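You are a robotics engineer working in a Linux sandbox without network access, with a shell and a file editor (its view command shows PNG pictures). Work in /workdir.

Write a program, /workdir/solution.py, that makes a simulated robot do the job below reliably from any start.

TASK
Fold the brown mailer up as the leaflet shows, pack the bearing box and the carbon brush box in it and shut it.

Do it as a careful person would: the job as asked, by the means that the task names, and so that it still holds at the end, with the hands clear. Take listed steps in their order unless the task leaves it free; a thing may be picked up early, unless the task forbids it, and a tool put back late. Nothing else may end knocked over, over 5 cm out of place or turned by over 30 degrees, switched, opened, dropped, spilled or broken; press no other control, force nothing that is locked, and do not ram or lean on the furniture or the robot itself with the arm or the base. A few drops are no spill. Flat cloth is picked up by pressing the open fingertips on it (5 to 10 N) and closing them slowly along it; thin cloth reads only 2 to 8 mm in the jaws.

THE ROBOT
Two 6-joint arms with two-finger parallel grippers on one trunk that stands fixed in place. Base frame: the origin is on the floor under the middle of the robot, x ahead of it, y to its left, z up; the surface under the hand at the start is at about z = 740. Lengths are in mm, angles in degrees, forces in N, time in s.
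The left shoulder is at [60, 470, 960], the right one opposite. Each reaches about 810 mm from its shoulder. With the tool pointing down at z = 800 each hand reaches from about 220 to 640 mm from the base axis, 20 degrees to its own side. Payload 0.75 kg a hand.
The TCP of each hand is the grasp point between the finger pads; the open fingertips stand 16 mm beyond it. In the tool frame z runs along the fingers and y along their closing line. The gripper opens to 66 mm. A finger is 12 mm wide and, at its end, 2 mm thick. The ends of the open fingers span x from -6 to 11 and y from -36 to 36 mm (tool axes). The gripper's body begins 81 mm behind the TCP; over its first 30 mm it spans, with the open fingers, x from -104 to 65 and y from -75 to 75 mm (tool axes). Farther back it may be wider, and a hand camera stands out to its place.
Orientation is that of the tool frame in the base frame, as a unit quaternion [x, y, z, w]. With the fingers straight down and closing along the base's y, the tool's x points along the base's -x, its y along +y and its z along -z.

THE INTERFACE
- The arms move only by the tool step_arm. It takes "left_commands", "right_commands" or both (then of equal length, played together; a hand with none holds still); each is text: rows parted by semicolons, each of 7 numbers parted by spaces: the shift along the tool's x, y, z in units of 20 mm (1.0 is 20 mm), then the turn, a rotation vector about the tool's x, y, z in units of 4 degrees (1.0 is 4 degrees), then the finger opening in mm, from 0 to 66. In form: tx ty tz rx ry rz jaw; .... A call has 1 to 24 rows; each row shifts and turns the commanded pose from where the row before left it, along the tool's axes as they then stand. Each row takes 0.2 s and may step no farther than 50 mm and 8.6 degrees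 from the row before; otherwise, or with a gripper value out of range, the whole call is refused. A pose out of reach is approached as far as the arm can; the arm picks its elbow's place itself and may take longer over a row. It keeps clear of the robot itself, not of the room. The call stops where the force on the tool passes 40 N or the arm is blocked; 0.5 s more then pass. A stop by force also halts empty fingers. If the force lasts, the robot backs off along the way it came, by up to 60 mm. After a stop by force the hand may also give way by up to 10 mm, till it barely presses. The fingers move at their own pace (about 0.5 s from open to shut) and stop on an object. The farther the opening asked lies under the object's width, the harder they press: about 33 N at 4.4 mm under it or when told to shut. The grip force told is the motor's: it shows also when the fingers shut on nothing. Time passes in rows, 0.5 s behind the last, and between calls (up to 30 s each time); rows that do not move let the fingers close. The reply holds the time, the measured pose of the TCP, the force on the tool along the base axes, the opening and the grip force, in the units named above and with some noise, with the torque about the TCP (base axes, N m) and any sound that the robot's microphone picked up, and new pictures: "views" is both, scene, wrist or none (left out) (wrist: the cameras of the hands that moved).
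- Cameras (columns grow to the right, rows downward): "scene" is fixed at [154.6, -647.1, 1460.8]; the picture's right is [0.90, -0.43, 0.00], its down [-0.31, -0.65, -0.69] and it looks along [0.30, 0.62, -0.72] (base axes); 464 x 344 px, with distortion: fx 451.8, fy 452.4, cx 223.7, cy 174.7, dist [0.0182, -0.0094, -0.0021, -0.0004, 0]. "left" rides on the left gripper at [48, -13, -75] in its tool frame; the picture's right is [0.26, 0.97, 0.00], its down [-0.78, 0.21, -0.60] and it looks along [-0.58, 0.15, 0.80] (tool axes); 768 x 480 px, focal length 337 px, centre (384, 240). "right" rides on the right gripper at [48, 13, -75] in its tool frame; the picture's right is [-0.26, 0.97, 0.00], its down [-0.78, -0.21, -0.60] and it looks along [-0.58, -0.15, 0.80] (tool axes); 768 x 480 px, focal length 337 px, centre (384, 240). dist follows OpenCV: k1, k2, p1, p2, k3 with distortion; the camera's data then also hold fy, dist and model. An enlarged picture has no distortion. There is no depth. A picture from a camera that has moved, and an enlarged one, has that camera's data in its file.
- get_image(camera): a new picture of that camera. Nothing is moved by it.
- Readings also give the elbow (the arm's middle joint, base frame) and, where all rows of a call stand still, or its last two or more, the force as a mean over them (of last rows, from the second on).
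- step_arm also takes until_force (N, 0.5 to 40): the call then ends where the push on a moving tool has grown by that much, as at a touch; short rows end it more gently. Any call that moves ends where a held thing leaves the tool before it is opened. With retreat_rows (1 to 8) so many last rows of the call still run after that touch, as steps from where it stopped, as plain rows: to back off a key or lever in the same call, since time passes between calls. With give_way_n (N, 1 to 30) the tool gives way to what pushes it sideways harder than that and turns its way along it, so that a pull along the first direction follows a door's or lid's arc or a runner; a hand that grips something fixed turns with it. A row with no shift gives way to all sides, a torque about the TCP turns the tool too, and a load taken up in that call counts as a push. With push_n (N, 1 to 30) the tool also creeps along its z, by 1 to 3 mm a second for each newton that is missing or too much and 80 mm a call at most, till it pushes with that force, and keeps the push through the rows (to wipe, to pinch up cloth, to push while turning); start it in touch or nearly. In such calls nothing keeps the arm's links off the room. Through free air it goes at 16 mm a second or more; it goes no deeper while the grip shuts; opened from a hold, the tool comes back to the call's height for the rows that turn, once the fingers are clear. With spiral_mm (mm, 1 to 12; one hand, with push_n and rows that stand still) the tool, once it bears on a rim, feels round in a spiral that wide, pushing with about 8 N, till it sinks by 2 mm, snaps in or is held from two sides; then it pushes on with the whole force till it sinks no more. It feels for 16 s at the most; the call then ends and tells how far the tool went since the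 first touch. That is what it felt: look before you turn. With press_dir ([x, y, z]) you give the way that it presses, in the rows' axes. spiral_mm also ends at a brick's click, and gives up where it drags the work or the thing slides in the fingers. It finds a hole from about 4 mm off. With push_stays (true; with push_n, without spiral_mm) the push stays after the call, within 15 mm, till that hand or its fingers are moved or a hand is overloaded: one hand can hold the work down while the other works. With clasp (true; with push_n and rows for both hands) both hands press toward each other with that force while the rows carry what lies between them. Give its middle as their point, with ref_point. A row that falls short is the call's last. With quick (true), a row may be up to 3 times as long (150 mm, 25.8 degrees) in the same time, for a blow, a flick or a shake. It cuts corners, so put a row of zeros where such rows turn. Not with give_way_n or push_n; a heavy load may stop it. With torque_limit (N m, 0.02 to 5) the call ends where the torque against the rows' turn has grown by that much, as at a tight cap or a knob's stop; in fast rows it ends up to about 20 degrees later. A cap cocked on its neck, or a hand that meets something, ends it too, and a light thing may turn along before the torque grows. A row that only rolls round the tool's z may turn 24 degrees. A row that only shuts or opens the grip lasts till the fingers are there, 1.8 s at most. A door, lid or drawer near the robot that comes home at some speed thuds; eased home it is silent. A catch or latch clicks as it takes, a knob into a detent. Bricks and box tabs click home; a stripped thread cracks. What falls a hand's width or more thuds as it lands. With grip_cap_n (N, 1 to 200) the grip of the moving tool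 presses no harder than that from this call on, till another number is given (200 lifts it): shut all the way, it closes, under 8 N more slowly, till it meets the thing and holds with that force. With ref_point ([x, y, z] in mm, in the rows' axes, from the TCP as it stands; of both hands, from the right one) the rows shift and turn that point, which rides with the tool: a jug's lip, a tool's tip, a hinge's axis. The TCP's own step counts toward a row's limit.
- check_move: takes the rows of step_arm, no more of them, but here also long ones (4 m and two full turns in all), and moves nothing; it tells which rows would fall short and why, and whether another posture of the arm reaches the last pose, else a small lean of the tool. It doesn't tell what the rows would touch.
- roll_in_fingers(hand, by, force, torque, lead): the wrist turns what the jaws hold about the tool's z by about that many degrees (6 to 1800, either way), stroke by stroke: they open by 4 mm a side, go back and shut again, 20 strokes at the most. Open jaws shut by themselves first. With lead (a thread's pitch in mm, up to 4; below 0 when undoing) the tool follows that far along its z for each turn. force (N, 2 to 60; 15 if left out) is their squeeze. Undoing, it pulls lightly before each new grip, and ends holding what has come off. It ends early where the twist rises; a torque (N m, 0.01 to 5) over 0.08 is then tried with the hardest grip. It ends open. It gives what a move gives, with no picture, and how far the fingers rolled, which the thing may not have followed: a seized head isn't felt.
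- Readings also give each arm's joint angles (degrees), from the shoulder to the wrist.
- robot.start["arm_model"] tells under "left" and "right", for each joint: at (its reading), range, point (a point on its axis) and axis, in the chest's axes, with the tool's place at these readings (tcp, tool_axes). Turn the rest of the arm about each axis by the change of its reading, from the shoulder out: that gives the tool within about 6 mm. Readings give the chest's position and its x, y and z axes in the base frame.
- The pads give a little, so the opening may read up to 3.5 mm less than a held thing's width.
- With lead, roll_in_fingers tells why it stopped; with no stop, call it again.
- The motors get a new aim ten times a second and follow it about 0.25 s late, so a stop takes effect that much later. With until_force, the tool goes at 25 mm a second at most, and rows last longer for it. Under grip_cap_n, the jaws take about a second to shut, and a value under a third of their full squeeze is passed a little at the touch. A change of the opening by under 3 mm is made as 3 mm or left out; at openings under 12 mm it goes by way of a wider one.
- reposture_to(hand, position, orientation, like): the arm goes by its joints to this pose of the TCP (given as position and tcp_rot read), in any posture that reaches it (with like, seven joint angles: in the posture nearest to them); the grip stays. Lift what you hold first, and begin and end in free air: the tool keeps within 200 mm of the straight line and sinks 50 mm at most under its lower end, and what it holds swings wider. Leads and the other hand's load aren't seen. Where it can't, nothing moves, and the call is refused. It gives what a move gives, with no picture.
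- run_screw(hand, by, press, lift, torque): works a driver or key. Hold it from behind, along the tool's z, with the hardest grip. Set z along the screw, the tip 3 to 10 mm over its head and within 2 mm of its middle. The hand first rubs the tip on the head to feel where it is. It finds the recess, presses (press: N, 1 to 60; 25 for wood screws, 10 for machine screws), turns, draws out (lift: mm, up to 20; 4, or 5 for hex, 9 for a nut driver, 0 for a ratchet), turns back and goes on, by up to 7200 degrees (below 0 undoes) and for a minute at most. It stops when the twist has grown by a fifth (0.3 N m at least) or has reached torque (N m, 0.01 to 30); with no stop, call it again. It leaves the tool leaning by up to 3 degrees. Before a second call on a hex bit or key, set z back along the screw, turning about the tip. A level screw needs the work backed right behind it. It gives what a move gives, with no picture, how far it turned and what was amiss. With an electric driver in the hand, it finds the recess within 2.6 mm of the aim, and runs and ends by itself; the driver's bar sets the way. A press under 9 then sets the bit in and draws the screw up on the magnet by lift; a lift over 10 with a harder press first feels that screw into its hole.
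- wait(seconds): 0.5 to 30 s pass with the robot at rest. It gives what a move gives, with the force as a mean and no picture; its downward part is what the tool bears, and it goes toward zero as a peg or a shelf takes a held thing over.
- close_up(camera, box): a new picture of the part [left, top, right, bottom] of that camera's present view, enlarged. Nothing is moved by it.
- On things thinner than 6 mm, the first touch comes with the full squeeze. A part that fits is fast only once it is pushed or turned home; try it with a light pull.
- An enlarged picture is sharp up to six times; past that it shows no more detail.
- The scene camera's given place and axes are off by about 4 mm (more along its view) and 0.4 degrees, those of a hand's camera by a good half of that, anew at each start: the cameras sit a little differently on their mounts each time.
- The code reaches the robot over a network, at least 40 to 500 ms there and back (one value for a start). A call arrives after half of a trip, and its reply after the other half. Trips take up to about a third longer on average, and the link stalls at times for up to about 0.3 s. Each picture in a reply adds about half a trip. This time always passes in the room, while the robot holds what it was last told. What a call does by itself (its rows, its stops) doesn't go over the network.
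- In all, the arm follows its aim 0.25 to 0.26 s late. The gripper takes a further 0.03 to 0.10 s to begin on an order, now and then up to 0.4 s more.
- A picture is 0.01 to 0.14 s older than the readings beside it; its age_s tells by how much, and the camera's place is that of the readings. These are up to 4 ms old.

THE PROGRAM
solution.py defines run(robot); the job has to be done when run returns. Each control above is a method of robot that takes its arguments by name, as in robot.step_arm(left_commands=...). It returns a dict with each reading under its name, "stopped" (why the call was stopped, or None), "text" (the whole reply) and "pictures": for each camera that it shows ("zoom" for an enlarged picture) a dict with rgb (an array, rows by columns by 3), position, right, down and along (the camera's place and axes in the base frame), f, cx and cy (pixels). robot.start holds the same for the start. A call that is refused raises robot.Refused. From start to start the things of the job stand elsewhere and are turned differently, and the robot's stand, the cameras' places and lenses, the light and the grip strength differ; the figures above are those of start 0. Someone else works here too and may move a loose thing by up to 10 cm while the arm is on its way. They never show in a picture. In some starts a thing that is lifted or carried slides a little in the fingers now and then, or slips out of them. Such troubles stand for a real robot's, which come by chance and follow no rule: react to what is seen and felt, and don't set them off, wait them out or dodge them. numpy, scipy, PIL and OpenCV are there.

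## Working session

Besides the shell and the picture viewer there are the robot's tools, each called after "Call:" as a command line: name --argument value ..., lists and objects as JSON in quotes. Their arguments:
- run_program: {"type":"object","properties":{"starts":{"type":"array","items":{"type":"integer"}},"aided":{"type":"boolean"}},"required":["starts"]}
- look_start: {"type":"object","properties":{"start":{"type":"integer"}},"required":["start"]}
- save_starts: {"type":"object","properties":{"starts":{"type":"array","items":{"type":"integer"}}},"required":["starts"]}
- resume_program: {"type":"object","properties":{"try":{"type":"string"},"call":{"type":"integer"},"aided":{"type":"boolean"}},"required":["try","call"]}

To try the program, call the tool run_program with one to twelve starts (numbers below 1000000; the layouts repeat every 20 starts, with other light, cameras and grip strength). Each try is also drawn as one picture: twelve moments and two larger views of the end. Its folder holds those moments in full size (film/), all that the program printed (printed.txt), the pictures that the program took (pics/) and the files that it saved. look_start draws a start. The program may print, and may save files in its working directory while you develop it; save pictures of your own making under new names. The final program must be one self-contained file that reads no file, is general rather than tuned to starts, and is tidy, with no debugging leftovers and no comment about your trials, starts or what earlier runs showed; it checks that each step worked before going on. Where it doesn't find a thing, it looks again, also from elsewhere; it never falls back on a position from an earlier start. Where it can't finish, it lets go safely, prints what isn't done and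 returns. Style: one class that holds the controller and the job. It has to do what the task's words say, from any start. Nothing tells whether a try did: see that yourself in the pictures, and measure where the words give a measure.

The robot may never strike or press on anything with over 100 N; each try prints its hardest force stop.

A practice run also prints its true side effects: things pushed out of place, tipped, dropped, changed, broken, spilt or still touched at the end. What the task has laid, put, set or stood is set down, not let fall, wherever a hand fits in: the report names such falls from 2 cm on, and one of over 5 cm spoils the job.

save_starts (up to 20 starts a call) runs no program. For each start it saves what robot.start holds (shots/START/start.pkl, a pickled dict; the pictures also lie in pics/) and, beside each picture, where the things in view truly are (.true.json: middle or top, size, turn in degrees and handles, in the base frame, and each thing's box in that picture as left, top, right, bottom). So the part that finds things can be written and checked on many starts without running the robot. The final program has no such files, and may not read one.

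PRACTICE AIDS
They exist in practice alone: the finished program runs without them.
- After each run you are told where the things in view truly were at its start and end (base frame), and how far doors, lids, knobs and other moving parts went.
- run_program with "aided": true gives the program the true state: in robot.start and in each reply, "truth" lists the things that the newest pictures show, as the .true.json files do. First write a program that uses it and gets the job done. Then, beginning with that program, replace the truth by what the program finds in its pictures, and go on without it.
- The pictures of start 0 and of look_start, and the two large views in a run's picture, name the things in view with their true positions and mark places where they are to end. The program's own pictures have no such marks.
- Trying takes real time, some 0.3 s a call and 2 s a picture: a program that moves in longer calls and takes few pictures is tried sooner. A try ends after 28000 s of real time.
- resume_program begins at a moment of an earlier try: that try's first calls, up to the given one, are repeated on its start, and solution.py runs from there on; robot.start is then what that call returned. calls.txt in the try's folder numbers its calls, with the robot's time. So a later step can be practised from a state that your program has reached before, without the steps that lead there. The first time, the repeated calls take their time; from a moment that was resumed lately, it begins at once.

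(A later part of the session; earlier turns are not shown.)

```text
truly, at the end (base frame, mm): brown mailer middle [392.0, -2.0, 741.0], turned -85.0 degrees; bearing box middle [502.0, 253.0, 749.0], turned 90.0 degrees; brown mailer inside top [396.0, -1.0, 743.0], turned -85.0 degrees; carbon brush box middle [423.0, -391.0, 748.0], turned 180.0 degrees; brown mailer left lid wing middle [444.0, 105.0, 853.0], turned to 0.9 degrees (shut 90.0, open 0.0); brown mailer right inner wall middle [404.0, -141.0, 816.0], turned to 19.1 degrees (shut 90.0, open 0.0); brown mailer right lid wing middle [441.0, -82.0, 854.0], turned to 82.1 degrees (shut 90.0, open 0.0); brown mailer right wall top middle [403.0, -131.0, 787.0], turned to 1.3 degrees (shut 90.0, open 0.0); brown mailer left wall top middle [384.0, 88.0, 797.0], turned to 88.9 degrees (shut 90.0, open 0.0); brown mailer tuck flap middle [457.0, 4.0, 930.0], turned to 0.0 degrees (shut 90.0, open 0.0); brown mailer left outer wall middle [383.0, 92.0, 769.0], turned to 89.5 degrees (shut 90.0, open 0.0); brown mailer left inner wall middle [384.0, 84.0, 770.0], turned to 90.3 degrees (shut 90.0, open 0.0); brown mailer right outer wall middle [401.0, -112.0, 763.0], turned to 51.4 degrees (shut 90.0, open 0.0); brown mailer right front ear middle [367.0, -93.0, 768.0], turned to 91.6 degrees (shut 90.0, open 0.0); brown mailer left back ear middle [416.0, 91.0, 768.0], turned to 89.5 degrees (shut 90.0, open 0.0); brown mailer lid middle [453.0, 4.0, 851.0], turned to -1.5 degrees (shut 90.0, open 0.0)
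truly, parts that move: brown mailer lid turns from 90 (shut) to 0 (open) degrees: -0 at the start, -2.3 to 8.1 on the way, -1.5 at the end; brown mailer tuck flap turns from 90 (shut) to 0 (open) degrees: -0 at the start, -0 to -0 on the way, 0 at the end; brown mailer left lid wing turns from 90 (shut) to 0 (open) degrees: 0 at the start, -1.3 to 1.1 on the way, 0.9 at the end; brown mailer back wall turns from 90 (shut) to 0 (open) degrees: -0 at the start, -0 to 149.3 on the way, 88.1 at the end; brown mailer right lid wing turns from 90 (shut) to 0 (open) degrees: 0 at the start, 0 to 160.8 on the way, 82.1 at the end; brown mailer left back ear turns from 90 (shut) to 0 (open) degrees: 0 at the start, -31.6 to 149.7 on the way, 89.5 at the end; brown mailer right back ear turns from 90 (shut) to 0 (open) degrees: 0 at the start, -31.7 to 153.5 on the way, 88.7 at the end; brown mailer front wall turns from 90 (shut) to 0 (open) degrees: 0 at the start, 0 to 145.9 on the way, 89.4 at the end
Trouble: a move was stopped: stopped in row 2 (right hand): the force on the tool passed its limit at 40 N (the readings are from after the stop); the commanded pose is now the measured one
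Trouble: a move was stopped: stopped in row 4 (right hand): the force on the tool passed its limit at 40 N (the readings are from after the stop); the commanded pose is now the measured one
Trouble: a move was stopped: stopped in row 3 (right hand): the force on the tool passed its limit at 40 N (the readings are from after the stop); the commanded pose is now the measured one
Trouble: a move was stopped: stopped in row 2 (right hand): the force on the tool passed its limit at 40 N (the readings are from after the stop); the commanded pose is now the measured one
Stopped, as bending the right outer and the right top and the right inner didn't work. Not done: rolling the side walls over, packing the two boxes, shutting the lid.

start 34: the program ran to its end; ended at 747 s after 541 calls; force stops 0; side effects: none; picture: runs/084_start34/film.png
truly, at the start (base frame, mm): brown mailer middle [346.0, -102.0, 741.0], turned -85.0 degrees; bearing box middle [364.0, 146.0, 749.0], turned -176.0 degrees; brown mailer inside top [350.0, -102.0, 743.0], turned -85.0 degrees; carbon brush box middle [430.0, -388.0, 748.0], turned -22.0 degrees; brown mailer left outer wall middle [335.0, 18.0, 741.0], turned to -0.0 degrees (shut 90.0, open 0.0); brown mailer left wall top middle [332.0, 49.0, 741.0], turned to 0.0 degrees (shut 90.0, open 0.0); brown mailer left back ear middle [418.0, 19.0, 741.0], turned to 0.0 degrees (shut 90.0, open 0.0); brown mailer left inner wall middle [329.0, 79.0, 741.0], turned to 0.0 degrees (shut 90.0, open 0.0); brown mailer left front ear middle [253.0, 4.0, 741.0], turned to -0.0 degrees (shut 90.0, open 0.0); brown mailer back wall middle [430.0, -95.0, 741.0], turned to -0.0 degrees (shut 90.0, open 0.0); brown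 mailer left lid wing middle [504.0, 15.0, 741.0], turned to 0.0 degrees (shut 90.0, open 0.0); brown mailer front wall middle [263.0, -110.0, 741.0], turned to 0.0 degrees (shut 90.0, open 0.0); brown mailer lid middle [512.0, -87.0, 741.0], turned to -0.0 degrees (shut 90.0, open 0.0); brown mailer right inner wall middle [363.0, -284.0, 741.0], turned to 0.0 degrees (shut 90.0, open 0.0); brown plug middle [386.0, -568.0, 770.0], turned -90.0 degrees; blue plug middle [424.0, -568.0, 770.0], turned -90.0 degrees
truly, at the end (base frame, mm): brown mailer middle [404.0, -29.0, 741.0], turned -98.0 degrees; bearing box middle [525.0, 231.0, 749.0], turned -90.0 degrees; brown mailer inside top [407.0, -29.0, 743.0], turned -98.0 degrees; carbon brush box middle [430.0, -388.0, 748.0], turned -22.0 degrees; brown mailer right inner wall middle [377.0, -207.0, 752.0], turned to 21.4 degrees (shut 90.0, open 0.0); brown mailer left inner wall middle [430.0, 150.0, 751.0], turned to 19.3 degrees (shut 90.0, open 0.0); brown mailer right wall top middle [381.0, -179.0, 742.0], turned to 0.5 degrees (shut 90.0, open 0.0); brown mailer left front ear middle [339.0, 97.0, 742.0], turned to 0.1 degrees (shut 90.0, open 0.0); brown mailer right outer wall middle [386.0, -148.0, 742.0], turned to 0.0 degrees (shut 90.0, open 0.0); brown mailer left wall top middle [426.0, 121.0, 742.0], turned to 0.6 degrees (shut 90.0, open 0.0); brown mailer right front ear middle [305.0, -130.0, 745.0], turned to 6.8 degrees (shut 90.0, open 0.0); brown mailer right back ear middle [465.0, -154.0, 755.0], turned to 9.3 degrees (shut 90.0, open 0.0); brown mailer left outer wall middle [421.0, 91.0, 742.0], turned to 0.0 degrees (shut 90.0, open 0.0); folded work shorts middle [412.0, 387.0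, 764.0], turned -89.0 degrees; brown mailer right lid wing middle [546.0, -153.0, 783.0], turned to -0.3 degrees (shut 90.0, open 0.0); folded work shorts middle [403.0, 382.0, 748.0], turned -91.0 degrees
truly, parts that move: brown mailer left outer wall turns from 90 (shut) to 0 (open) degrees: -0 at the start, -6.3 to 0.3 on the way, 0 at the end; brown mailer left wall top turns from 90 (shut) to 0 (open) degrees: 0 at the start, 0 to 14.1 on the way, 0.6 at the end; brown mailer left back ear turns from 90 (shut) to 0 (open) degrees: 0 at the start, -0.1 to 0 on the way, -0.1 at the end; brown mailer left inner wall turns from 90 (shut) to 0 (open) degrees: 0 at the start, 0 to 47.4 on the way, 19.3 at the end; brown mailer left front ear turns from 90 (shut) to 0 (open) degrees: -0 at the start, -0 to 0.1 on the way, 0.1 at the end; brown mailer back wall turns from 90 (shut) to 0 (open) degrees: -0 at the start, -0 to 55.2 on the way, 22.3 at the end; brown mailer left lid wing turns from 90 (shut) to 0 (open) degrees: 0 at the start, 0 to 0 on the way, -0 at the end; brown mailer front wall turns from 90 (shut) to 0 (open) degrees: 0 at the start, 0 to 15.3 on the way, 1 at the end
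Stopped, as bending the front didn't work. Not done: raising the front and back walls, turning the ears in, rolling the side walls over, packing the two boxes, shutting the lid.

start 36: the program ran to its end; ended at 1066 s after 597 calls; force stops 1, the hardest at 40 N; side effects: none; picture: runs/084_start36/film.png
truly, at the start (base frame, mm): brown mailer middle [341.0, -44.0, 741.0], turned -72.0 degrees; bearing box middle [415.0, 191.0, 749.0], turned -134.0 degrees; brown mailer inside top [345.0, -42.0, 743.0], turned -72.0 degrees; carbon brush box middle [347.0, -306.0, 748.0], turned -176.0 degrees; brown mailer left outer wall middle [303.0, 71.0, 741.0], turned to -0.0 degrees (shut 90.0, open 0.0); brown mailer left wall top middle [293.0, 101.0, 741.0], turned to 0.0 degrees (shut 90.0, open 0.0); brown mailer right front ear middle [299.0, -178.0, 741.0], turned to -0.0 degrees (shut 90.0, open 0.0); brown mailer left inner wall middle [284.0, 129.0, 741.0], turned to 0.0 degrees (shut 90.0, open 0.0); brown mailer left front ear middle [226.0, 39.0, 741.0], turned to -0.0 degrees (shut 90.0, open 0.0); brown mailer right outer wall middle [379.0, -158.0, 741.0], turned to -0.0 degrees (shut 90.0, open 0.0); brown mailer right wall top middle [389.0, -188.0, 741.0], turned to 0.0 degrees (shut 90.0, open 0.0); brown mailer left back ear middle [383.0, 91.0, 741.0], turned to 0.0 degrees (shut 90.0, open 0.0); brown mailer front wall middle [262.0, -70.0, 741.0], turned to 0.0 degrees (shut 90.0, open 0.0); brown mailer right inner wall middle [398.0, -216.0, 741.0], turned to 0.0 degrees (shut 90.0, open 0.0); brown mailer right back ear middle [456.0, -126.0, 741.0], turned to 0.0 degrees (shut 90.0, open 0.0); brown mailer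 back wall middle [421.0, -17.0, 741.0], turned to -0.0 degrees (shut 90.0, open 0.0)
truly, at the end (base frame, mm): brown mailer middle [389.0, -29.0, 742.0], turned -99.0 degrees; bearing box middle [348.0, 253.0, 749.0], turned 179.0 degrees; brown mailer inside top [393.0, -29.0, 743.0], turned -99.0 degrees; carbon brush box middle [343.0, -326.0, 748.0], turned 0.0 degrees; brown mailer left front ear middle [345.0, 94.0, 767.0], turned to -5.5 degrees (shut 90.0, open 0.0); brown mailer right inner wall middle [361.0, -207.0, 751.0], turned to 20.1 degrees (shut 90.0, open 0.0); brown mailer left inner wall middle [416.0, 150.0, 751.0], turned to 19.8 degrees (shut 90.0, open 0.0); brown mailer right front ear middle [311.0, -133.0, 767.0], turned to -3.3 degrees (shut 90.0, open 0.0); brown mailer right wall top middle [366.0, -179.0, 742.0], turned to 0.8 degrees (shut 90.0, open 0.0); brown mailer left wall top middle [412.0, 121.0, 742.0], turned to 0.7 degrees (shut 90.0, open 0.0); brown mailer right lid wing middle [515.0, -151.0, 810.0], turned to 9.6 degrees (shut 90.0, open 0.0); brown mailer right outer wall middle [370.0, -148.0, 742.0], turned to 0.0 degrees (shut 90.0, open 0.0); brown mailer left outer wall middle [407.0, 91.0, 741.0], turned to -0.0 degrees (shut 90.0, open 0.0); brown mailer right back ear middle [448.0, -154.0, 757.0], turned to -0.1 degrees (shut 90.0, open 0.0); brown mailer left back ear middle [480.0, 73.0, 761.0], turned to 12.8 degrees (shut 90.0, open 0.0); green plug middle [348.0, -518.0, 770.0], turned -90.0 degrees
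truly, parts that move: brown mailer left outer wall turns from 90 (shut) to 0 (open) degrees: -0 at the start, -1.9 to 1 on the way, -0 at the end; brown mailer left wall top turns from 90 (shut) to 0 (open) degrees: 0 at the start, 0 to 14.2 on the way, 0.7 at the end; brown mailer right front ear turns from 90 (shut) to 0 (open) degrees: -0 at the start, -17.6 to 26.3 on the way, -3.3 at the end; brown mailer left inner wall turns from 90 (shut) to 0 (open) degrees: 0 at the start, -0.4 to 45.3 on the way, 19.8 at the end; brown mailer left front ear turns from 90 (shut) to 0 (open) degrees: -0 at the start, -17.3 to 0.4 on the way, -5.5 at the end; brown mailer right outer wall turns from 90 (shut) to 0 (open) degrees: -0 at the start, -3.9 to 1 on the way, 0 at the end; brown mailer right wall top turns from 90 (shut) to 0 (open) degrees: 0 at the start, 0 to 14.6 on the way, 0.8 at the end; brown mailer left back ear turns from 90 (shut) to 0 (open) degrees: 0 at the start, 0 to 28.8 on the way, 12.8 at the end
Trouble: the right hand can't reach its work
Trouble: the right hand can't reach its work
Trouble: the right hand can't reach its work
Trouble: the right hand can't reach its work
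Stopped, as bending the back didn't work. Not done: raising the front and back walls, turning the ears in, rolling the side walls over, packing the two boxes, shutting the lid.

start 37: the program ran to its end; ended at 728 s after 543 calls; force stops 0; side effects: none; picture: runs/084_start37/film.png
truly, at the start (base frame, mm): brown mailer middle [345.0, 23.0, 741.0], turned -87.0 degrees; bearing box middle [443.0, 352.0, 749.0], turned 171.0 degrees; brown mailer inside top [349.0, 24.0, 743.0], turned -87.0 degrees; carbon brush box middle [431.0, -275.0, 748.0], turned 22.0 degrees; brown mailer right inner wall middle [356.0, -159.0, 741.0], turned to 0.0 degrees (shut 90.0, open 0.0); brown mailer right wall top middle [354.0, -128.0, 741.0], turned to 0.0 degrees (shut 90.0, open 0.0); brown mailer right outer wall middle [352.0, -97.0, 741.0], turned to -0.0 degrees (shut 90.0, open 0.0); brown mailer right back ear middle [434.0, -86.0, 741.0], turned to 0.0 degrees (shut 90.0, open 0.0); brown mailer right front ear middle [269.0, -96.0, 741.0], turned to -0.0 degrees (shut 90.0, open 0.0); brown plug middle [386.0, -368.0, 770.0], turned -90.0 degrees; green plug middle [348.0, -368.0, 770.0], turned -90.0 degrees; blue plug middle [424.0, -368.0, 770.0], turned -90.0 degrees; brown mailer right lid wing middle [518.0, -69.0, 741.0], turned to 0.0 degrees (shut 90.0, open 0.0); black plug middle [310.0, -368.0, 770.0], turned -90.0 degrees; brown mailer left outer wall middle [338.0, 144.0, 741.0], turned to -0.0 degrees (shut 90.0, open 0.0); brown mailer left wall top middle [337.0, 175.0, 741.0], turned to 0.0 degrees (shut 90.0, open 0.0)
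truly, at the end (base frame, mm): brown mailer middle [398.0, 25.0, 742.0], turned -83.0 degrees; bearing box middle [421.0, 394.0, 749.0], turned -89.0 degrees; brown mailer inside top [402.0, 25.0, 743.0], turned -83.0 degrees; carbon brush box middle [431.0, -275.0, 748.0], turned 22.0 degrees; green plug middle [348.0, -368.0, 770.0], turned -90.0 degrees; black plug middle [310.0, -368.0, 770.0], turned -90.0 degrees; brown mailer left inner wall middle [377.0, 204.0, 752.0], turned to 21.6 degrees (shut 90.0, open 0.0); brown plug middle [386.0, -368.0, 770.0], turned -90.0 degrees; blue plug middle [424.0, -368.0, 770.0], turned -90.0 degrees; brown mailer right inner wall middle [420.0, -154.0, 751.0], turned to 20.3 degrees (shut 90.0, open 0.0); brown mailer left wall top middle [380.0, 176.0, 742.0], turned to 0.4 degrees (shut 90.0, open 0.0); brown mailer left outer wall middle [384.0, 145.0, 742.0], turned to 0.0 degrees (shut 90.0, open 0.0); brown mailer right wall top middle [417.0, -126.0, 742.0], turned to 0.7 degrees (shut 90.0, open 0.0); brown mailer right front ear middle [330.0, -99.0, 742.0], turned to 0.2 degrees (shut 90.0, open 0.0); brown mailer left front ear middle [303.0, 129.0, 743.0], turned to 3.5 degrees (shut 90.0, open 0.0); brown mailer left back ear middle [463.0, 147.0, 756.0], turned to 14.3 degrees (shut 90.0, open 0.0)
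truly, parts that move: brown mailer right inner wall turns from 90 (shut) to 0 (open) degrees: 0 at the start, 0 to 48.4 on the way, 20.3 at the end; brown mailer right wall top turns from 90 (shut) to 0 (open) degrees: 0 at the start, 0 to 14.5 on the way, 0.7 at the end; brown mailer right outer wall turns from 90 (shut) to 0 (open) degrees: -0 at the start, -4.2 to 0.4 on the way, -0.1 at the end; brown mailer right back ear turns from 90 (shut) to 0 (open) degrees: 0 at the start, -0.1 to 0 on the way, -0.1 at the end; brown mailer right front ear turns from 90 (shut) to 0 (open) degrees: -0 at the start, -0 to 0.4 on the way, 0.2 at the end; brown mailer right lid wing turns from 90 (shut) to 0 (open) degrees: 0 at the start, 0 to 0 on the way, -0 at the end; brown mailer left outer wall turns from 90 (shut) to 0 (open) degrees: -0 at the start, -6.3 to 0.6 on the way, 0 at the end; brown mailer left wall top turns from 90 (shut) to 0 (open) degrees: 0 at the start, 0 to 14.3 on the way, 0.4 at the end
Stopped, as bending the front didn't work. Not done: raising the front and back walls, turning the ears in, rolling the side walls over, packing the two boxes, shutting the lid.

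start 38: the program ran to its end; ended at 2137 s after 1201 calls; force stops 1, the hardest at 40 N; side effects: none; picture: runs/084_start38/film.png
truly, at the start (base frame, mm): brown mailer middle [348.0, 139.0, 741.0], turned -92.0 degrees; bearing box middle [470.0, 332.0, 749.0], turned 39.0 degrees; brown mailer inside top [352.0, 139.0, 743.0], turned -92.0 degrees; carbon brush box middle [353.0, -198.0, 748.0], turned 93.0 degrees; brown mailer right wall top middle [341.0, -12.0, 741.0], turned to 0.0 degrees (shut 90.0, open 0.0); brown mailer right inner wall middle [340.0, -43.0, 741.0], turned to 0.0 degrees (shut 90.0, open 0.0); brown mailer right outer wall middle [343.0, 19.0, 741.0], turned to -0.0 degrees (shut 90.0, open 0.0); brown mailer right back ear middle [426.0, 21.0, 741.0], turned to 0.0 degrees (shut 90.0, open 0.0); brown mailer right front ear middle [260.0, 28.0, 741.0], turned to -0.0 degrees (shut 90.0, open 0.0); brown mailer left inner wall middle [356.0, 321.0, 741.0], turned to 0.0 degrees (shut 90.0, open 0.0); brown mailer left wall top middle [355.0, 291.0, 741.0], turned to 0.0 degrees (shut 90.0, open 0.0); brown mailer left outer wall middle [353.0, 260.0, 741.0], turned to -0.0 degrees (shut 90.0, open 0.0); brown mailer right lid wing middle [511.0, 30.0, 741.0], turned to 0.0 degrees (shut 90.0, open 0.0); brown mailer left back ear middle [436.0, 250.0, 741.0], turned to 0.0 degrees (shut 90.0, open 0.0); brown mailer back wall middle [432.0, 136.0, 741.0], turned to -0.0 degrees (shut 90.0, open 0.0); brown mailer left front ear middle [270.0, 258.0, 741.0], turned to -0.0 degrees (shut 90.0, open 0.0)
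truly, at the end (base frame, mm): green plug middle [348.0, -368.0, 770.0], turned -90.0 degrees; black plug middle [310.0, -368.0, 770.0], turned -90.0 degrees; brown plug middle [386.0, -368.0, 770.0], turned -90.0 degrees; brown mailer left wall top middle [367.0, 94.0, 796.0], turned to 92.9 degrees (shut 90.0, open 0.0); brown mailer right wall top middle [379.0, -86.0, 796.0], turned to 90.6 degrees (shut 90.0, open 0.0); blue plug middle [424.0, -368.0, 770.0], turned -90.0 degrees; brown mailer left outer wall middle [366.0, 97.0, 769.0], turned to 89.5 degrees (shut 90.0, open 0.0); brown mailer right outer wall middle [379.0, -89.0, 769.0], turned to 89.5 degrees (shut 90.0, open 0.0); brown mailer left lid wing middle [368.0, 86.0, 774.0], turned to 89.1 degrees (shut 90.0, open 0.0); brown mailer right lid wing middle [379.0, -78.0, 774.0], turned to 90.0 degrees (shut 90.0, open 0.0); brown mailer right inner wall middle [379.0, -82.0, 769.0], turned to 88.6 degrees (shut 90.0, open 0.0); brown mailer left inner wall middle [367.0, 90.0, 769.0], turned to 86.4 degrees (shut 90.0, open 0.0); brown mailer lid middle [373.0, 4.0, 794.0], turned to 91.4 degrees (shut 90.0, open 0.0); brown mailer front wall middle [316.0, 0.0, 769.0], turned to 89.3 degrees (shut 90.0, open 0.0); brown mailer tuck flap middle [319.0, 0.0, 768.0], turned to 88.1 degrees (shut 90.0, open 0.0); brown mailer back wall middle [429.0, 8.0, 769.0], turned to 91.0 degrees (shut 90.0, open 0.0)
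truly, parts that move: brown mailer right wall top turns from 90 (shut) to 0 (open) degrees: 0 at the start, 0 to 95.3 on the way, 90.6 at the end; brown mailer right inner wall turns from 90 (shut) to 0 (open) degrees: 0 at the start, 0 to 109.1 on the way, 88.6 at the end; brown mailer right outer wall turns from 90 (shut) to 0 (open) degrees: -0 at the start, -4.3 to 90.5 on the way, 89.5 at the end; brown mailer right back ear turns from 90 (shut) to 0 (open) degrees: 0 at the start, -28.7 to 153.2 on the way, 89.5 at the end; brown mailer right front ear turns from 90 (shut) to 0 (open) degrees: -0 at the start, -70.6 to 157.1 on the way, 89.5 at the end; brown mailer left inner wall turns from 90 (shut) to 0 (open) degrees: 0 at the start, 0 to 110.5 on the way, 86.4 at the end; brown mailer left wall top turns from 90 (shut) to 0 (open) degrees: 0 at the start, 0 to 97.9 on the way, 92.9 at the end; brown mailer left outer wall turns from 90 (shut) to 0 (open) degrees: -0 at the start, -6.3 to 91.3 on the way, 89.5 at the end
Trouble: the mailer has been moved
The mailer is folded, packed and shut.

start 39: the program ran to its end; ended at 1436 s after 874 calls; force stops 0; side effects: none; picture: runs/084_start39/film.png
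truly, at the start (base frame, mm): brown mailer middle [344.0, 12.0, 741.0], turned -86.0 degrees; bearing box middle [393.0, 255.0, 749.0], turned -58.0 degrees; brown mailer inside top [348.0, 12.0, 743.0], turned -86.0 degrees; carbon brush box middle [459.0, -254.0, 748.0], turned -146.0 degrees; brown mailer right outer wall middle [353.0, -109.0, 741.0], turned to -0.0 degrees (shut 90.0, open 0.0); brown mailer right wall top middle [355.0, -140.0, 741.0], turned to 0.0 degrees (shut 90.0, open 0.0); brown mailer right inner wall middle [357.0, -170.0, 741.0], turned to 0.0 degrees (shut 90.0, open 0.0); brown mailer right front ear middle [270.0, -109.0, 741.0], turned to -0.0 degrees (shut 90.0, open 0.0); brown mailer right back ear middle [435.0, -97.0, 741.0], turned to 0.0 degrees (shut 90.0, open 0.0); brown mailer left inner wall middle [331.0, 193.0, 741.0], turned to 0.0 degrees (shut 90.0, open 0.0); brown mailer left wall top middle [334.0, 163.0, 741.0], turned to 0.0 degrees (shut 90.0, open 0.0); brown mailer left outer wall middle [336.0, 132.0, 741.0], turned to -0.0 degrees (shut 90.0, open 0.0); brown mailer left back ear middle [419.0, 132.0, 741.0], turned to 0.0 degrees (shut 90.0, open 0.0); brown mailer front wall middle [261.0, 6.0, 741.0], turned to 0.0 degrees (shut 90.0, open 0.0); brown mailer back wall middle [428.0, 18.0, 741.0], turned to -0.0 degrees (shut 90.0, open 0.0); brown mailer left front ear middle [254.0, 120.0, 741.0], turned to -0.0 degrees (shut 90.0, open 0.0)
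truly, at the end (base frame, mm): brown mailer left wall top middle [368.0, 100.0, 797.0], turned to 90.2 degrees (shut 90.0, open 0.0); brown mailer right wall top middle [381.0, -80.0, 797.0], turned to 88.2 degrees (shut 90.0, open 0.0); brown mailer left outer wall middle [368.0, 103.0, 769.0], turned to 89.5 degrees (shut 90.0, open 0.0); brown mailer left lid wing middle [369.0, 92.0, 774.0], turned to 88.6 degrees (shut 90.0, open 0.0); brown mailer left inner wall middle [368.0, 96.0, 769.0], turned to 89.3 degrees (shut 90.0, open 0.0); brown mailer right outer wall middle [381.0, -84.0, 769.0], turned to 89.5 degrees (shut 90.0, open 0.0); brown mailer right lid wing middle [380.0, -72.0, 774.0], turned to 88.9 degrees (shut 90.0, open 0.0); brown mailer right inner wall middle [380.0, -76.0, 770.0], turned to 91.1 degrees (shut 90.0, open 0.0); green plug middle [348.0, -468.0, 770.0], turned -90.0 degrees; black plug middle [310.0, -468.0, 770.0], turned -90.0 degrees; brown mailer lid middle [375.0, 10.0, 794.0], turned to 91.3 degrees (shut 90.0, open 0.0); brown plug middle [386.0, -468.0, 770.0], turned -90.0 degrees; blue plug middle [424.0, -468.0, 770.0], turned -90.0 degrees; brown mailer front wall middle [318.0, 6.0, 769.0], turned to 89.3 degrees (shut 90.0, open 0.0); brown mailer tuck flap middle [321.0, 6.0, 768.0], turned to 88.3 degrees (shut 90.0, open 0.0); brown mailer back wall middle [430.0, 14.0, 769.0], turned to 91.1 degrees (shut 90.0, open 0.0)
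truly, parts that move: brown mailer right outer wall turns from 90 (shut) to 0 (open) degrees: -0 at the start, -1.1 to 90.5 on the way, 89.5 at the end; brown mailer right wall top turns from 90 (shut) to 0 (open) degrees: 0 at the start, 0 to 98.2 on the way, 88.2 at the end; brown mailer right inner wall turns from 90 (shut) to 0 (open) degrees: 0 at the start, 0 to 108.9 on the way, 91.1 at the end; brown mailer right front ear turns from 90 (shut) to 0 (open) degrees: -0 at the start, -24.5 to 157.6 on the way, 89.5 at the end; brown mailer right back ear turns from 90 (shut) to 0 (open) degrees: 0 at the start, -33 to 154 on the way, 89.5 at the end; brown mailer left inner wall turns from 90 (shut) to 0 (open) degrees: 0 at the start, 0 to 108.7 on the way, 89.3 at the end; brown mailer left wall top turns from 90 (shut) to 0 (open) degrees: 0 at the start, 0 to 98 on the way, 90.2 at the end; brown mailer left outer wall turns from 90 (shut) to 0 (open) degrees: -0 at the start, -6.2 to 90.8 on the way, 89.5 at the end
The mailer is folded, packed and shut.

start 1: the program ran to its end; ended at 399 s after 283 calls; force stops 0; side effects: none; picture: runs/084_start1/film.png
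truly, at the start (base frame, mm): brown mailer middle [355.0, 30.0, 741.0], turned -120.0 degrees; bearing box middle [456.0, 352.0, 749.0], turned -76.0 degrees; brown mailer inside top [358.0, 28.0, 743.0], turned -120.0 degrees; carbon brush box middle [340.0, -280.0, 748.0], turned 112.0 degrees; brown mailer left front ear middle [340.0, 171.0, 741.0], turned to -0.0 degrees (shut 90.0, open 0.0); brown mailer left outer wall middle [415.0, 135.0, 741.0], turned to -0.0 degrees (shut 90.0, open 0.0); brown mailer left wall top middle [430.0, 162.0, 741.0], turned to 0.0 degrees (shut 90.0, open 0.0); brown mailer left inner wall middle [445.0, 188.0, 741.0], turned to 0.0 degrees (shut 90.0, open 0.0); brown mailer front wall middle [282.0, 72.0, 741.0], turned to 0.0 degrees (shut 90.0, open 0.0); brown mailer left back ear middle [484.0, 88.0, 741.0], turned to 0.0 degrees (shut 90.0, open 0.0); brown mailer back wall middle [428.0, -12.0, 741.0], turned to -0.0 degrees (shut 90.0, open 0.0); brown mailer right back ear middle [370.0, -111.0, 741.0], turned to 0.0 degrees (shut 90.0, open 0.0); brown mailer right wall top middle [279.0, -102.0, 741.0], turned to 0.0 degrees (shut 90.0, open 0.0); brown mailer right outer wall middle [295.0, -75.0, 741.0], turned to -0.0 degrees (shut 90.0, open 0.0); brown mailer right inner wall middle [264.0, -128.0, 741.0], turned to 0.0 degrees (shut 90.0, open 0.0); brown mailer left lid wing middle [551.0, 35.0, 741.0], turned to 0.0 degrees (shut 90.0, open 0.0)
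truly, at the end (base frame, mm): brown mailer middle [343.0, 61.0, 742.0], turned -136.0 degrees; bearing box middle [456.0, 352.0, 749.0], turned -76.0 degrees; brown mailer inside top [346.0, 59.0, 743.0], turned -136.0 degrees; carbon brush box middle [340.0, -280.0, 748.0], turned 112.0 degrees; brown mailer right lid wing middle [387.0, -130.0, 742.0], turned to 0.1 degrees (shut 90.0, open 0.0); brown mailer right back ear middle [319.0, -78.0, 745.0], turned to 7.3 degrees (shut 90.0, open 0.0); brown mailer left front ear middle [367.0, 201.0, 742.0], turned to 0.0 degrees (shut 90.0, open 0.0); green plug middle [348.0, -368.0, 770.0], turned -90.0 degrees; black plug middle [310.0, -368.0, 770.0], turned -90.0 degrees; brown plug middle [386.0, -368.0, 770.0], turned -90.0 degrees; blue plug middle [424.0, -368.0, 770.0], turned -90.0 degrees; brown mailer right inner wall middle [212.0, -66.0, 742.0], turned to -0.0 degrees (shut 90.0, open 0.0); brown mailer right wall top middle [234.0, -45.0, 742.0], turned to 0.1 degrees (shut 90.0, open 0.0); brown mailer right outer wall middle [256.0, -23.0, 742.0], turned to 0.0 degrees (shut 90.0, open 0.0); brown mailer lid middle [459.0, -58.0, 742.0], turned to 0.4 degrees (shut 90.0, open 0.0); brown mailer front wall middle [284.0, 121.0, 742.0], turned to 0.5 degrees (shut 90.0, open 0.0)
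truly, parts that move: brown mailer left front ear turns from 90 (shut) to 0 (open) degrees: -0 at the start, -0 to -0 on the way, 0 at the end; brown mailer left outer wall turns from 90 (shut) to 0 (open) degrees: -0 at the start, -0 to 0.1 on the way, 0.1 at the end; brown mailer left wall top turns from 90 (shut) to 0 (open) degrees: 0 at the start, 0 to 0 on the way, -0 at the end; brown mailer left inner wall turns from 90 (shut) to 0 (open) degrees: 0 at the start, 0 to 0 on the way, -0 at the end; brown mailer front wall turns from 90 (shut) to 0 (open) degrees: 0 at the start, 0 to 0.5 on the way, 0.5 at the end; brown mailer left back ear turns from 90 (shut) to 0 (open) degrees: 0 at the start, 0 to 0 on the way, 0 at the end; brown mailer back wall turns from 90 (shut) to 0 (open) degrees: -0 at the start, -0 to 14.6 on the way, 0 at the end; brown mailer right back ear turns from 90 (shut) to 0 (open) degrees: 0 at the start, 0 to 24.4 on the way, 7.3 at the end
Stopped, as bending the back didn't work. Not done: starting the creases, raising the front and back walls, turning the ears in, rolling the side walls over, packing the two boxes, shutting the lid.

start 8: the program ran to its end; ended at 921 s after 582 calls; force stops 0; side effects: none; picture: runs/084_start8/film.png
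truly, at the start (base frame, mm): brown mailer middle [344.0, 108.0, 741.0], turned -94.0 degrees; bearing box middle [465.0, 312.0, 749.0], turned 37.0 degrees; brown mailer inside top [348.0, 108.0, 743.0], turned -94.0 degrees; carbon brush box middle [395.0, -195.0, 748.0], turned 63.0 degrees; brown mailer right inner wall middle [332.0, -74.0, 741.0], turned to 0.0 degrees (shut 90.0, open 0.0); brown mailer right wall top middle [334.0, -43.0, 741.0], turned to 0.0 degrees (shut 90.0, open 0.0); brown mailer right outer wall middle [336.0, -13.0, 741.0], turned to -0.0 degrees (shut 90.0, open 0.0); brown mailer right back ear middle [419.0, -12.0, 741.0], turned to 0.0 degrees (shut 90.0, open 0.0); brown mailer right front ear middle [254.0, -1.0, 741.0], turned to -0.0 degrees (shut 90.0, open 0.0); brown mailer right lid wing middle [504.0, -5.0, 741.0], turned to 0.0 degrees (shut 90.0, open 0.0); brown mailer back wall middle [428.0, 102.0, 741.0], turned to -0.0 degrees (shut 90.0, open 0.0); brown mailer front wall middle [260.0, 114.0, 741.0], turned to 0.0 degrees (shut 90.0, open 0.0); brown mailer lid middle [510.0, 97.0, 741.0], turned to -0.0 degrees (shut 90.0, open 0.0); brown mailer left inner wall middle [356.0, 290.0, 741.0], turned to 0.0 degrees (shut 90.0, open 0.0); brown mailer left wall top middle [354.0, 260.0, 741.0], turned to 0.0 degrees (shut 90.0, open 0.0); brown mailer left outer wall middle [352.0, 229.0, 741.0], turned to -0.0 degrees (shut 90.0, open 0.0)
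truly, at the end (base frame, mm): brown mailer middle [400.0, 30.0, 742.0], turned -80.0 degrees; bearing box middle [462.0, 397.0, 749.0], turned 89.0 degrees; brown mailer inside top [404.0, 31.0, 743.0], turned -80.0 degrees; carbon brush box middle [514.0, -261.0, 748.0], turned 0.0 degrees; brown mailer left inner wall middle [370.0, 208.0, 751.0], turned to 19.6 degrees (shut 90.0, open 0.0); green plug middle [348.0, -368.0, 770.0], turned -90.0 degrees; black plug middle [310.0, -368.0, 770.0], turned -90.0 degrees; brown mailer right inner wall middle [430.0, -148.0, 751.0], turned to 20.1 degrees (shut 90.0, open 0.0); brown plug middle [386.0, -368.0, 770.0], turned -90.0 degrees; brown mailer left wall top middle [375.0, 180.0, 742.0], turned to 0.1 degrees (shut 90.0, open 0.0); blue plug middle [424.0, -368.0, 770.0], turned -90.0 degrees; brown mailer right front ear middle [338.0, -97.0, 742.0], turned to 0.0 degrees (shut 90.0, open 0.0); brown mailer right wall top middle [426.0, -119.0, 742.0], turned to 0.7 degrees (shut 90.0, open 0.0); brown mailer left outer wall middle [380.0, 150.0, 742.0], turned to 0.0 degrees (shut 90.0, open 0.0); brown mailer left back ear middle [459.0, 156.0, 755.0], turned to 8.8 degrees (shut 90.0, open 0.0); brown mailer left front ear middle [300.0, 130.0, 744.0], turned to 5.2 degrees (shut 90.0, open 0.0)
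truly, parts that move: brown mailer right inner wall turns from 90 (shut) to 0 (open) degrees: 0 at the start, 0 to 47.4 on the way, 20.1 at the end; brown mailer right wall top turns from 90 (shut) to 0 (open) degrees: 0 at the start, 0 to 14.3 on the way, 0.7 at the end; brown mailer right outer wall turns from 90 (shut) to 0 (open) degrees: -0 at the start, -4.6 to 0.4 on the way, -0 at the end; brown mailer right back ear turns from 90 (shut) to 0 (open) degrees: 0 at the start, -0.1 to 0 on the way, -0.1 at the end; brown mailer right front ear turns from 90 (shut) to 0 (open) degrees: -0 at the start, -0.1 to -0 on the way, 0 at the end; brown mailer right lid wing turns from 90 (shut) to 0 (open) degrees: 0 at the start, 0 to 0 on the way, -0 at the end; brown mailer back wall turns from 90 (shut) to 0 (open) degrees: -0 at the start, -0 to 55.3 on the way, 21.8 at the end; brown mailer front wall turns from 90 (shut) to 0 (open) degrees: 0 at the start, 0 to 15 on the way, 0.3 at the end
Stopped, as bending the front didn't work. Not done: raising the front and back walls, turning the ears in, rolling the side walls over, packing the two boxes, shutting the lid.

start 5: the program ran to its end; ended at 142 s after 126 calls; force stops 0; side effects: none; picture: runs/084_start5/film.png
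truly, at the start (base frame, mm): brown mailer middle [391.0, -26.0, 741.0], turned -36.0 degrees; bearing box middle [456.0, 246.0, 749.0], turned 41.0 degrees; brown mailer inside top [394.0, -23.0, 743.0], turned -36.0 degrees; carbon brush box middle [425.0, -269.0, 748.0], turned 4.0 degrees; brown mailer left back ear middle [347.0, 108.0, 741.0], turned to 0.0 degrees (shut 90.0, open 0.0); brown mailer right front ear middle [436.0, -161.0, 741.0], turned to -0.0 degrees (shut 90.0, open 0.0); brown mailer left outer wall middle [293.0, 44.0, 741.0], turned to -0.0 degrees (shut 90.0, open 0.0); brown mailer front wall middle [343.0, -94.0, 741.0], turned to 0.0 degrees (shut 90.0, open 0.0); brown mailer left wall top middle [268.0, 62.0, 741.0], turned to 0.0 degrees (shut 90.0, open 0.0); brown mailer left inner wall middle [244.0, 80.0, 741.0], turned to 0.0 degrees (shut 90.0, open 0.0); brown mailer left lid wing middle [406.0, 169.0, 741.0], turned to 0.0 degrees (shut 90.0, open 0.0); brown mailer back wall middle [441.0, 42.0, 741.0], turned to -0.0 degrees (shut 90.0, open 0.0); brown mailer right outer wall middle [490.0, -97.0, 741.0], turned to -0.0 degrees (shut 90.0, open 0.0); brown mailer left front ear middle [250.0, -27.0, 741.0], turned to -0.0 degrees (shut 90.0, open 0.0); brown mailer lid middle [489.0, 109.0, 741.0], turned to -0.0 degrees (shut 90.0, open 0.0); brown mailer right wall top middle [515.0, -115.0, 741.0], turned to 0.0 degrees (shut 90.0, open 0.0)
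truly, at the end (base frame, mm): brown mailer middle [390.0, -31.0, 742.0], turned -34.0 degrees; bearing box middle [456.0, 246.0, 749.0], turned 41.0 degrees; brown mailer inside top [392.0, -28.0, 743.0], turned -34.0 degrees; carbon brush box middle [425.0, -269.0, 748.0], turned 4.0 degrees; brown mailer left lid wing middle [399.0, 165.0, 742.0], turned to 0.1 degrees (shut 90.0, open 0.0); brown mailer left back ear middle [341.0, 102.0, 742.0], turned to 0.2 degrees (shut 90.0, open 0.0); green plug middle [348.0, -468.0, 770.0], turned -90.0 degrees; black plug middle [310.0, -468.0, 770.0], turned -90.0 degrees; brown plug middle [386.0, -468.0, 770.0], turned -90.0 degrees; brown mailer right front ear middle [439.0, -164.0, 742.0], turned to 0.0 degrees (shut 90.0, open 0.0); blue plug middle [424.0, -468.0, 770.0], turned -90.0 degrees; brown mailer front wall middle [343.0, -100.0, 742.0], turned to 0.1 degrees (shut 90.0, open 0.0); brown mailer left inner wall middle [239.0, 71.0, 742.0], turned to 0.0 degrees (shut 90.0, open 0.0); brown mailer left wall top middle [264.0, 54.0, 742.0], turned to 0.0 degrees (shut 90.0, open 0.0); brown mailer left outer wall middle [289.0, 37.0, 742.0], turned to 0.0 degrees (shut 90.0, open 0.0); brown mailer lid middle [483.0, 107.0, 742.0], turned to 0.0 degrees (shut 90.0, open 0.0)
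truly, parts that move: brown mailer left back ear turns from 90 (shut) to 0 (open) degrees: 0 at the start, 0 to 8.8 on the way, 0.2 at the end; brown mailer right front ear turns from 90 (shut) to 0 (open) degrees: -0 at the start, -0 to -0 on the way, 0 at the end; brown mailer left outer wall turns from 90 (shut) to 0 (open) degrees: -0 at the start, -0 to 0.1 on the way, 0 at the end; brown mailer front wall turns from 90 (shut) to 0 (open) degrees: 0 at the start, 0 to 0.1 on the way, 0.1 at the end; brown mailer left wall top turns from 90 (shut) to 0 (open) degrees: 0 at the start, 0 to 0 on the way, 0 at the end; brown mailer left inner wall turns from 90 (shut) to 0 (open) degrees: 0 at the start, 0 to 0 on the way, 0 at the end; brown mailer left lid wing turns from 90 (shut) to 0 (open) degrees: 0 at the start, 0 to 0.1 on the way, 0.1 at the end; brown mailer back wall turns from 90 (shut) to 0 (open) degrees: -0 at the start, -0 to 4.5 on the way, 0 at the end
Trouble: no hand can reach the work
Trouble: no hand can reach the work
Trouble: no hand can reach the work
Trouble: no hand can reach the work
Trouble: no hand can reach the work
Trouble: no hand can reach the work
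Trouble: no hand can reach the work
Stopped, as bending the back didn't work. Not done: starting the creases, raising the front and back walls, turning the ears in, rolling the side walls over, packing the two boxes, shutting the lid.

start 9: the program ran to its end; ended at 1904 s after 1207 calls; force stops 5, the hardest at 40 N; side effects: none; picture: runs/084_start9/film.png
truly, at the start (base frame, mm): brown mailer middle [353.0, -64.0, 741.0], turned -18.0 degrees; bearing box middle [469.0, 237.0, 749.0], turned 121.0 degrees; brown mailer inside top [354.0, -60.0, 743.0], turned -18.0 degrees; carbon brush box middle [370.0, -366.0, 748.0], turned -179.0 degrees; brown mailer front wall middle [327.0, -143.0, 741.0], turned to 0.0 degrees (shut 90.0, open 0.0); brown mailer right front ear middle [436.0, -178.0, 741.0], turned to -0.0 degrees (shut 90.0, open 0.0); brown mailer left lid wing middle [309.0, 128.0, 741.0], turned to 0.0 degrees (shut 90.0, open 0.0); brown mailer lid middle [405.0, 94.0, 741.0], turned to -0.0 degrees (shut 90.0, open 0.0); brown mailer back wall middle [380.0, 16.0, 741.0], turned to -0.0 degrees (shut 90.0, open 0.0); brown mailer left back ear middle [270.0, 51.0, 741.0], turned to 0.0 degrees (shut 90.0, open 0.0); brown mailer right outer wall middle [468.0, -102.0, 741.0], turned to -0.0 degrees (shut 90.0, open 0.0); brown mailer tuck flap middle [430.0, 169.0, 741.0], turned to -0.0 degrees (shut 90.0, open 0.0); brown mailer left front ear middle [218.0, -106.0, 741.0], turned to -0.0 degrees (shut 90.0, open 0.0); brown mailer right wall top middle [497.0, -111.0, 741.0], turned to 0.0 degrees (shut 90.0, open 0.0); brown mailer left outer wall middle [238.0, -26.0, 741.0], turned to -0.0 degrees (shut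 90.0, open 0.0); green plug middle [348.0, -468.0, 770.0], turned -90.0 degrees
truly, at the end (base frame, mm): brown mailer middle [389.0, -2.0, 741.0], turned -86.0 degrees; bearing box middle [472.0, 263.0, 749.0], turned -179.0 degrees; brown mailer inside top [393.0, -2.0, 743.0], turned -86.0 degrees; carbon brush box middle [370.0, -366.0, 748.0], turned -179.0 degrees; brown mailer right inner wall middle [398.0, -142.0, 816.0], turned to 19.1 degrees (shut 90.0, open 0.0); brown mailer left lid wing middle [444.0, 104.0, 852.0], turned to -1.2 degrees (shut 90.0, open 0.0); brown mailer right lid wing middle [436.0, -83.0, 854.0], turned to 83.8 degrees (shut 90.0, open 0.0); brown mailer right wall top middle [398.0, -131.0, 787.0], turned to 1.3 degrees (shut 90.0, open 0.0); brown mailer left wall top middle [383.0, 88.0, 796.0], turned to 91.8 degrees (shut 90.0, open 0.0); brown mailer tuck flap middle [455.0, 2.0, 930.0], turned to 0.6 degrees (shut 90.0, open 0.0); brown mailer left outer wall middle [383.0, 92.0, 769.0], turned to 89.5 degrees (shut 90.0, open 0.0); brown mailer right outer wall middle [396.0, -112.0, 763.0], turned to 51.3 degrees (shut 90.0, open 0.0); brown mailer right front ear middle [363.0, -93.0, 768.0], turned to 91.5 degrees (shut 90.0, open 0.0); brown mailer left inner wall middle [383.0, 84.0, 769.0], turned to 87.5 degrees (shut 90.0, open 0.0); brown mailer left back ear middle [416.0, 90.0, 768.0], turned to 89.5 degrees (shut 90.0, open 0.0); brown mailer right back ear middle [428.0, -90.0, 768.0], turned to 89.4 degrees (shut 90.0, open 0.0)
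truly, parts that move: brown mailer front wall turns from 90 (shut) to 0 (open) degrees: 0 at the start, 0 to 146.9 on the way, 89.7 at the end; brown mailer right front ear turns from 90 (shut) to 0 (open) degrees: -0 at the start, -27.9 to 157.9 on the way, 91.5 at the end; brown mailer left lid wing turns from 90 (shut) to 0 (open) degrees: 0 at the start, -1.8 to 0 on the way, -1.2 at the end; brown mailer lid turns from 90 (shut) to 0 (open) degrees: -0 at the start, -1.5 to 9.8 on the way, -1.5 at the end; brown mailer back wall turns from 90 (shut) to 0 (open) degrees: -0 at the start, -0 to 149 on the way, 88.2 at the end; brown mailer left back ear turns from 90 (shut) to 0 (open) degrees: 0 at the start, -30.3 to 147.7 on the way, 89.5 at the end; brown mailer right outer wall turns from 90 (shut) to 0 (open) degrees: -0 at the start, -4.3 to 91.3 on the way, 51.3 at the end; brown mailer tuck flap turns from 90 (shut) to 0 (open) degrees: -0 at the start, -0 to 0.9 on the way, 0.6 at the end
Trouble: a move was stopped: stopped in row 4 (left hand): the force on the tool passed its limit at 40 N (the readings are from after the stop); the commanded pose is now the measured one
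Trouble: a move was stopped: stopped in row 4 (right hand): the force on the tool passed its limit at 40 N (the readings are from after the stop); the commanded pose is now the measured one
Trouble: a move was stopped: stopped in row 4 (right hand): the force on the tool passed its limit at 40 N (the readings are from after the stop); the commanded pose is now the measured one
Trouble: a move was stopped: stopped in row 2 (right hand): the force on the tool passed its limit at 40 N (the readings are from after the stop); the commanded pose is now the measured one
Trouble: a move was stopped: stopped in row 4 (right hand): the force on the tool passed its limit at 40 N (the readings are from after the stop); the commanded pose is now the measured one
Stopped, as bending the right outer and the right top and the right inner didn't work. Not done: rolling the side walls over, packing the two boxes, shutting the lid.
```

```bash
cd /workdir; for n in 33 36; do echo == $n; grep -v "errors" runs/084_start$n/dev.txt | cut -c1-140 | sed 's/ off([^)]*)//' | paste -sd' ' | sed 's/ \[/\n[/g; s/   */ /g' | cut -c1-230 | tail -22; done; echo == 30; grep -v "errors" runs/084_start30/dev.txt | cut -c1-140 | paste -sd' ' | sed 's/ \[/\n[/g; s/   */ /g' | cut -c1-200 | tail -28 | head -12
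```

```text
== 33
[345] drag try0 look 363 t501 (385,-29,-102) li15/20
[363] start_wall F try0 look 389 t534 (388,-29,-102) F-0/? li15/20
[389] start_wall F try1 look 412 t566 (390,-29,-100) F-0/? li15/20
[412] start_wall F try2 look 437 t597 (394,-29,-99) F1/? li15/20
[437] start_wall F try3 look 463 t631 (399,-29,-97) F1/? li15/20
[463] drag try4 look 483 t660 (386,-30,-102) li15/20
[483] start_wall F try4 look 518 t708 (390,-27,-98) F20/? li15/20 rfe2/12
[518] front_wall left F try0 look 552 t766 (392,-30,-101) F86/? li15/20
[552] lift_lid right B try0 look 582 t822 (390,-28,-100) B35/? li15/20
[582] back_wall right B try0 look 613 t882 (371,1,-110) B60/? li15/20 rw2/45
[613] shift try1 look 635 t911 (387,-32,-102) li15/20 rw3/45
[635] back_wall right B try1 look 668 t972 (383,-32,-104) F80/? B88/? li15/20 rw12/36
[668] shift try0 look 689 t1000 (386,-12,-89) F86/? li16/20 rw14/36
[689] ears left lfe lbe try0 look 729 t1075 (385,-15,-90) lfe91/90 lbe90/86 li15/20 rw30/36
[729] ears right rfe rbe try0 look 771 t1154 (384,-11,-89) B82/? li15/20 rfe66/92 rbe93/89
[771] side_wall left lo lt li try0 look 821 t1239 (380,-11,-89) lo90/90 lt97/75 li88/104
[821] lock_side left try0 831 click, click look 840 t1265 (378,-8,-89) B88/? lt96/89
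[840] side_wall right ro rt ri try0 864 stopped in row 2 (right hand): the force on the tool passed its limit at 40 N (the readings are from after the stop); the commanded PRINT Trouble: a move was stopped: stopped in row 2 (right
[878] side_wall right ro rt ri try1 895 stopped in row 4 (right hand): the force on the tool passed its limit at 40 N (the readings are from after the stop); the commanded PRINT Trouble: a move was stopped: stopped in row 4 (right
[909] side_wall right ro rt ri try2 927 stopped in row 3 (right hand): the force on the tool passed its limit at 40 N (the readings are from after the stop); the commanded PRINT Trouble: a move was stopped: stopped in row 3 (right
[940] shift try3 look 962 t1464 (385,-10,-88) lt96/89 rt10/1 ri9/19 rw38/82
[962] side_wall right ro rt ri try3 979 stopped in row 2 (right hand): the force on the tool passed its limit at 40 N (the readings are from after the stop); the commanded PRINT Trouble: a move was stopped: stopped in row 2 (right
== 36
[73] start_wall B try0 look 108 t177 (344,-45,-66) B9/? lbe5/11
[108] start_wall B try1 look 134 t222 (339,-48,-65) B10/?
[134] start_wall B try2 look 161 t268 (335,-52,-64) B11/?
[161] start_wall B try3 look 186 t310 (330,-58,-61) B12/?
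[186] choose_sites try0 lead right look 204 t340 (329,-57,-61)
[204] make_room bearing box try0 bearing box (415,195,47) off (-0.0,2.2,-0.2) age 0 look 233 t391 (329,-58,-62)
[233] make_room bearing box try1 bearing box (348,256,-1) off (-2.8,1.1,-0.7) age 0 look 241 t406 (330,-57,-61)
[241] make_room carbon brush box try0 carbon brush box (352,-302,95) off (2.4,0.0,-0.3) age 0 look 272 t460 (329,-57,-61)
[272] make_room carbon brush box try1 carbon brush box (348,-321,91) off (-2.0,0.1,-0.3) age 0 look 280 t474 (329,-58,-62)
[280] drag try0 look 301 t512 (362,-12,-90)
[301] start_crease li try0 look 337 t575 (364,-17,-90) li16/20
[337] start_crease ri try0 look 373 t637 (364,-16,-90) li16/20 ri21/20
[373] drag try0 look 392 t672 (386,-29,-102) B16/?
[392] start_wall F try0 look 428 t732 (387,-22,-97) F16/? rfe2/10
[428] drag try0 look 448 t768 (388,-29,-103) rfe4/10
[448] front_wall left F try0 465 stopped in row 2 (right hand): the force on the tool passed its limit at 40 N (the readings are from after the stop); the commanded look 483 t840 (392,-33,-106) F84/?
[483] shift try0 look 505 t877 (389,-29,-102)
[505] lift_lid right B try0 look 535 t943 (390,-24,-98) B36/? li16/20 rw3/10
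[535] back_wall right B try0 PRINT Trouble: the right hand can't reach its work look 550 t973 (390,-24,-98) B36/? li15/20
[550] back_wall right B try1 PRINT Trouble: the right hand can't reach its work look 565 t1003 (390,-24,-98) B36/? li15/20
[565] back_wall right B try2 PRINT Trouble: the right hand can't reach its work look 581 t1034 (390,-24,-98) B36/? li15/20
[581] back_wall right B try3 PRINT Trouble: the right hand can't reach its work look 597 t1065 (390,-24,-98) B35/? li15/20 PRINT Stopped, as bending the back didn't work. Not done: raising the front and back walls, turning the ear
== 30
[683] side_wall left lo lt li try0 715 click, click look 729 t1054 (383,-11,-87) off(0.0,0.5,-0.2) lo89/90 lt97/81 li88/98
[729] lock_side left try0 look 748 t1078 (383,-9,-88) off(0.8,0.2,-0.3) lt97/92
[748] side_wall right ro rt ri try0 780 click, click look 794 t1154 (381,-7,-88) off(-0.4,1.2,-0.6) lt97/92 ro89/90 rt92/83 ri90/96
[794] lock_side right try0 look 810 t1175 (381,-9,-88) off(0.6,1.1,-0.5) lt97/92 ri90/86 packed? bearing box False truly (-197.2,168.1,88.5) bearing box (545,192,1) off (3.8,-2.0,-0.0) age 0
[810] <lambda> try0 look 839 t1213 (380,-9,-88) off(0.4,0.8,-0.6) lt97/92 ri90/86 packed? bearing box True truly (-27.4,0.9,90.6) bearing box (382,21,6) off (2.4,2.8,3.2) age 0 packed? carbon brush bo
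[839] <lambda> try0 look 864 t1248 (380,-9,-88) off(0.6,0.8,-0.7) lt97/92 ri90/86 packed? carbon brush box True truly (32.5,2.5,-89.3) carbon brush box (385,-38,83) off (-1.6,-3.4,-9.5) age 0
[864] tuck T try0 878 stopped in row 8 (right hand): the held thing left the tool; the commanded pose is now the measured one 881 stopped in row 11 (right hand): the held thing left the tool; the comm
[900] wing right rw try0 look 931 t1369 (381,-8,-87) off(-0.4,0.5,-0.9) L0/? lt97/92 rw91/88
[931] wing left lw try0 look 962 t1423 (381,-9,-87) off(0.1,0.6,-0.7) lt97/92 lw93/88
[962] shut L T try0 look 996 t1485 (405,-11,-84) off(-0.1,1.6,-0.6) L53/? T53/53 lt97/91 lw93/88
[996] shift try1 PRINT Trouble: the mailer has been moved look 1009 t1501 (433,11,-74) off(1.0,1.1,-0.1) lt97/91 lw92/88
[1009] shift try1 PRINT Trouble: the mailer has been moved look 1022 t1518 (431,11,-73) off(1.2,1.5,-0.0) lt97/91 lw92/88
```

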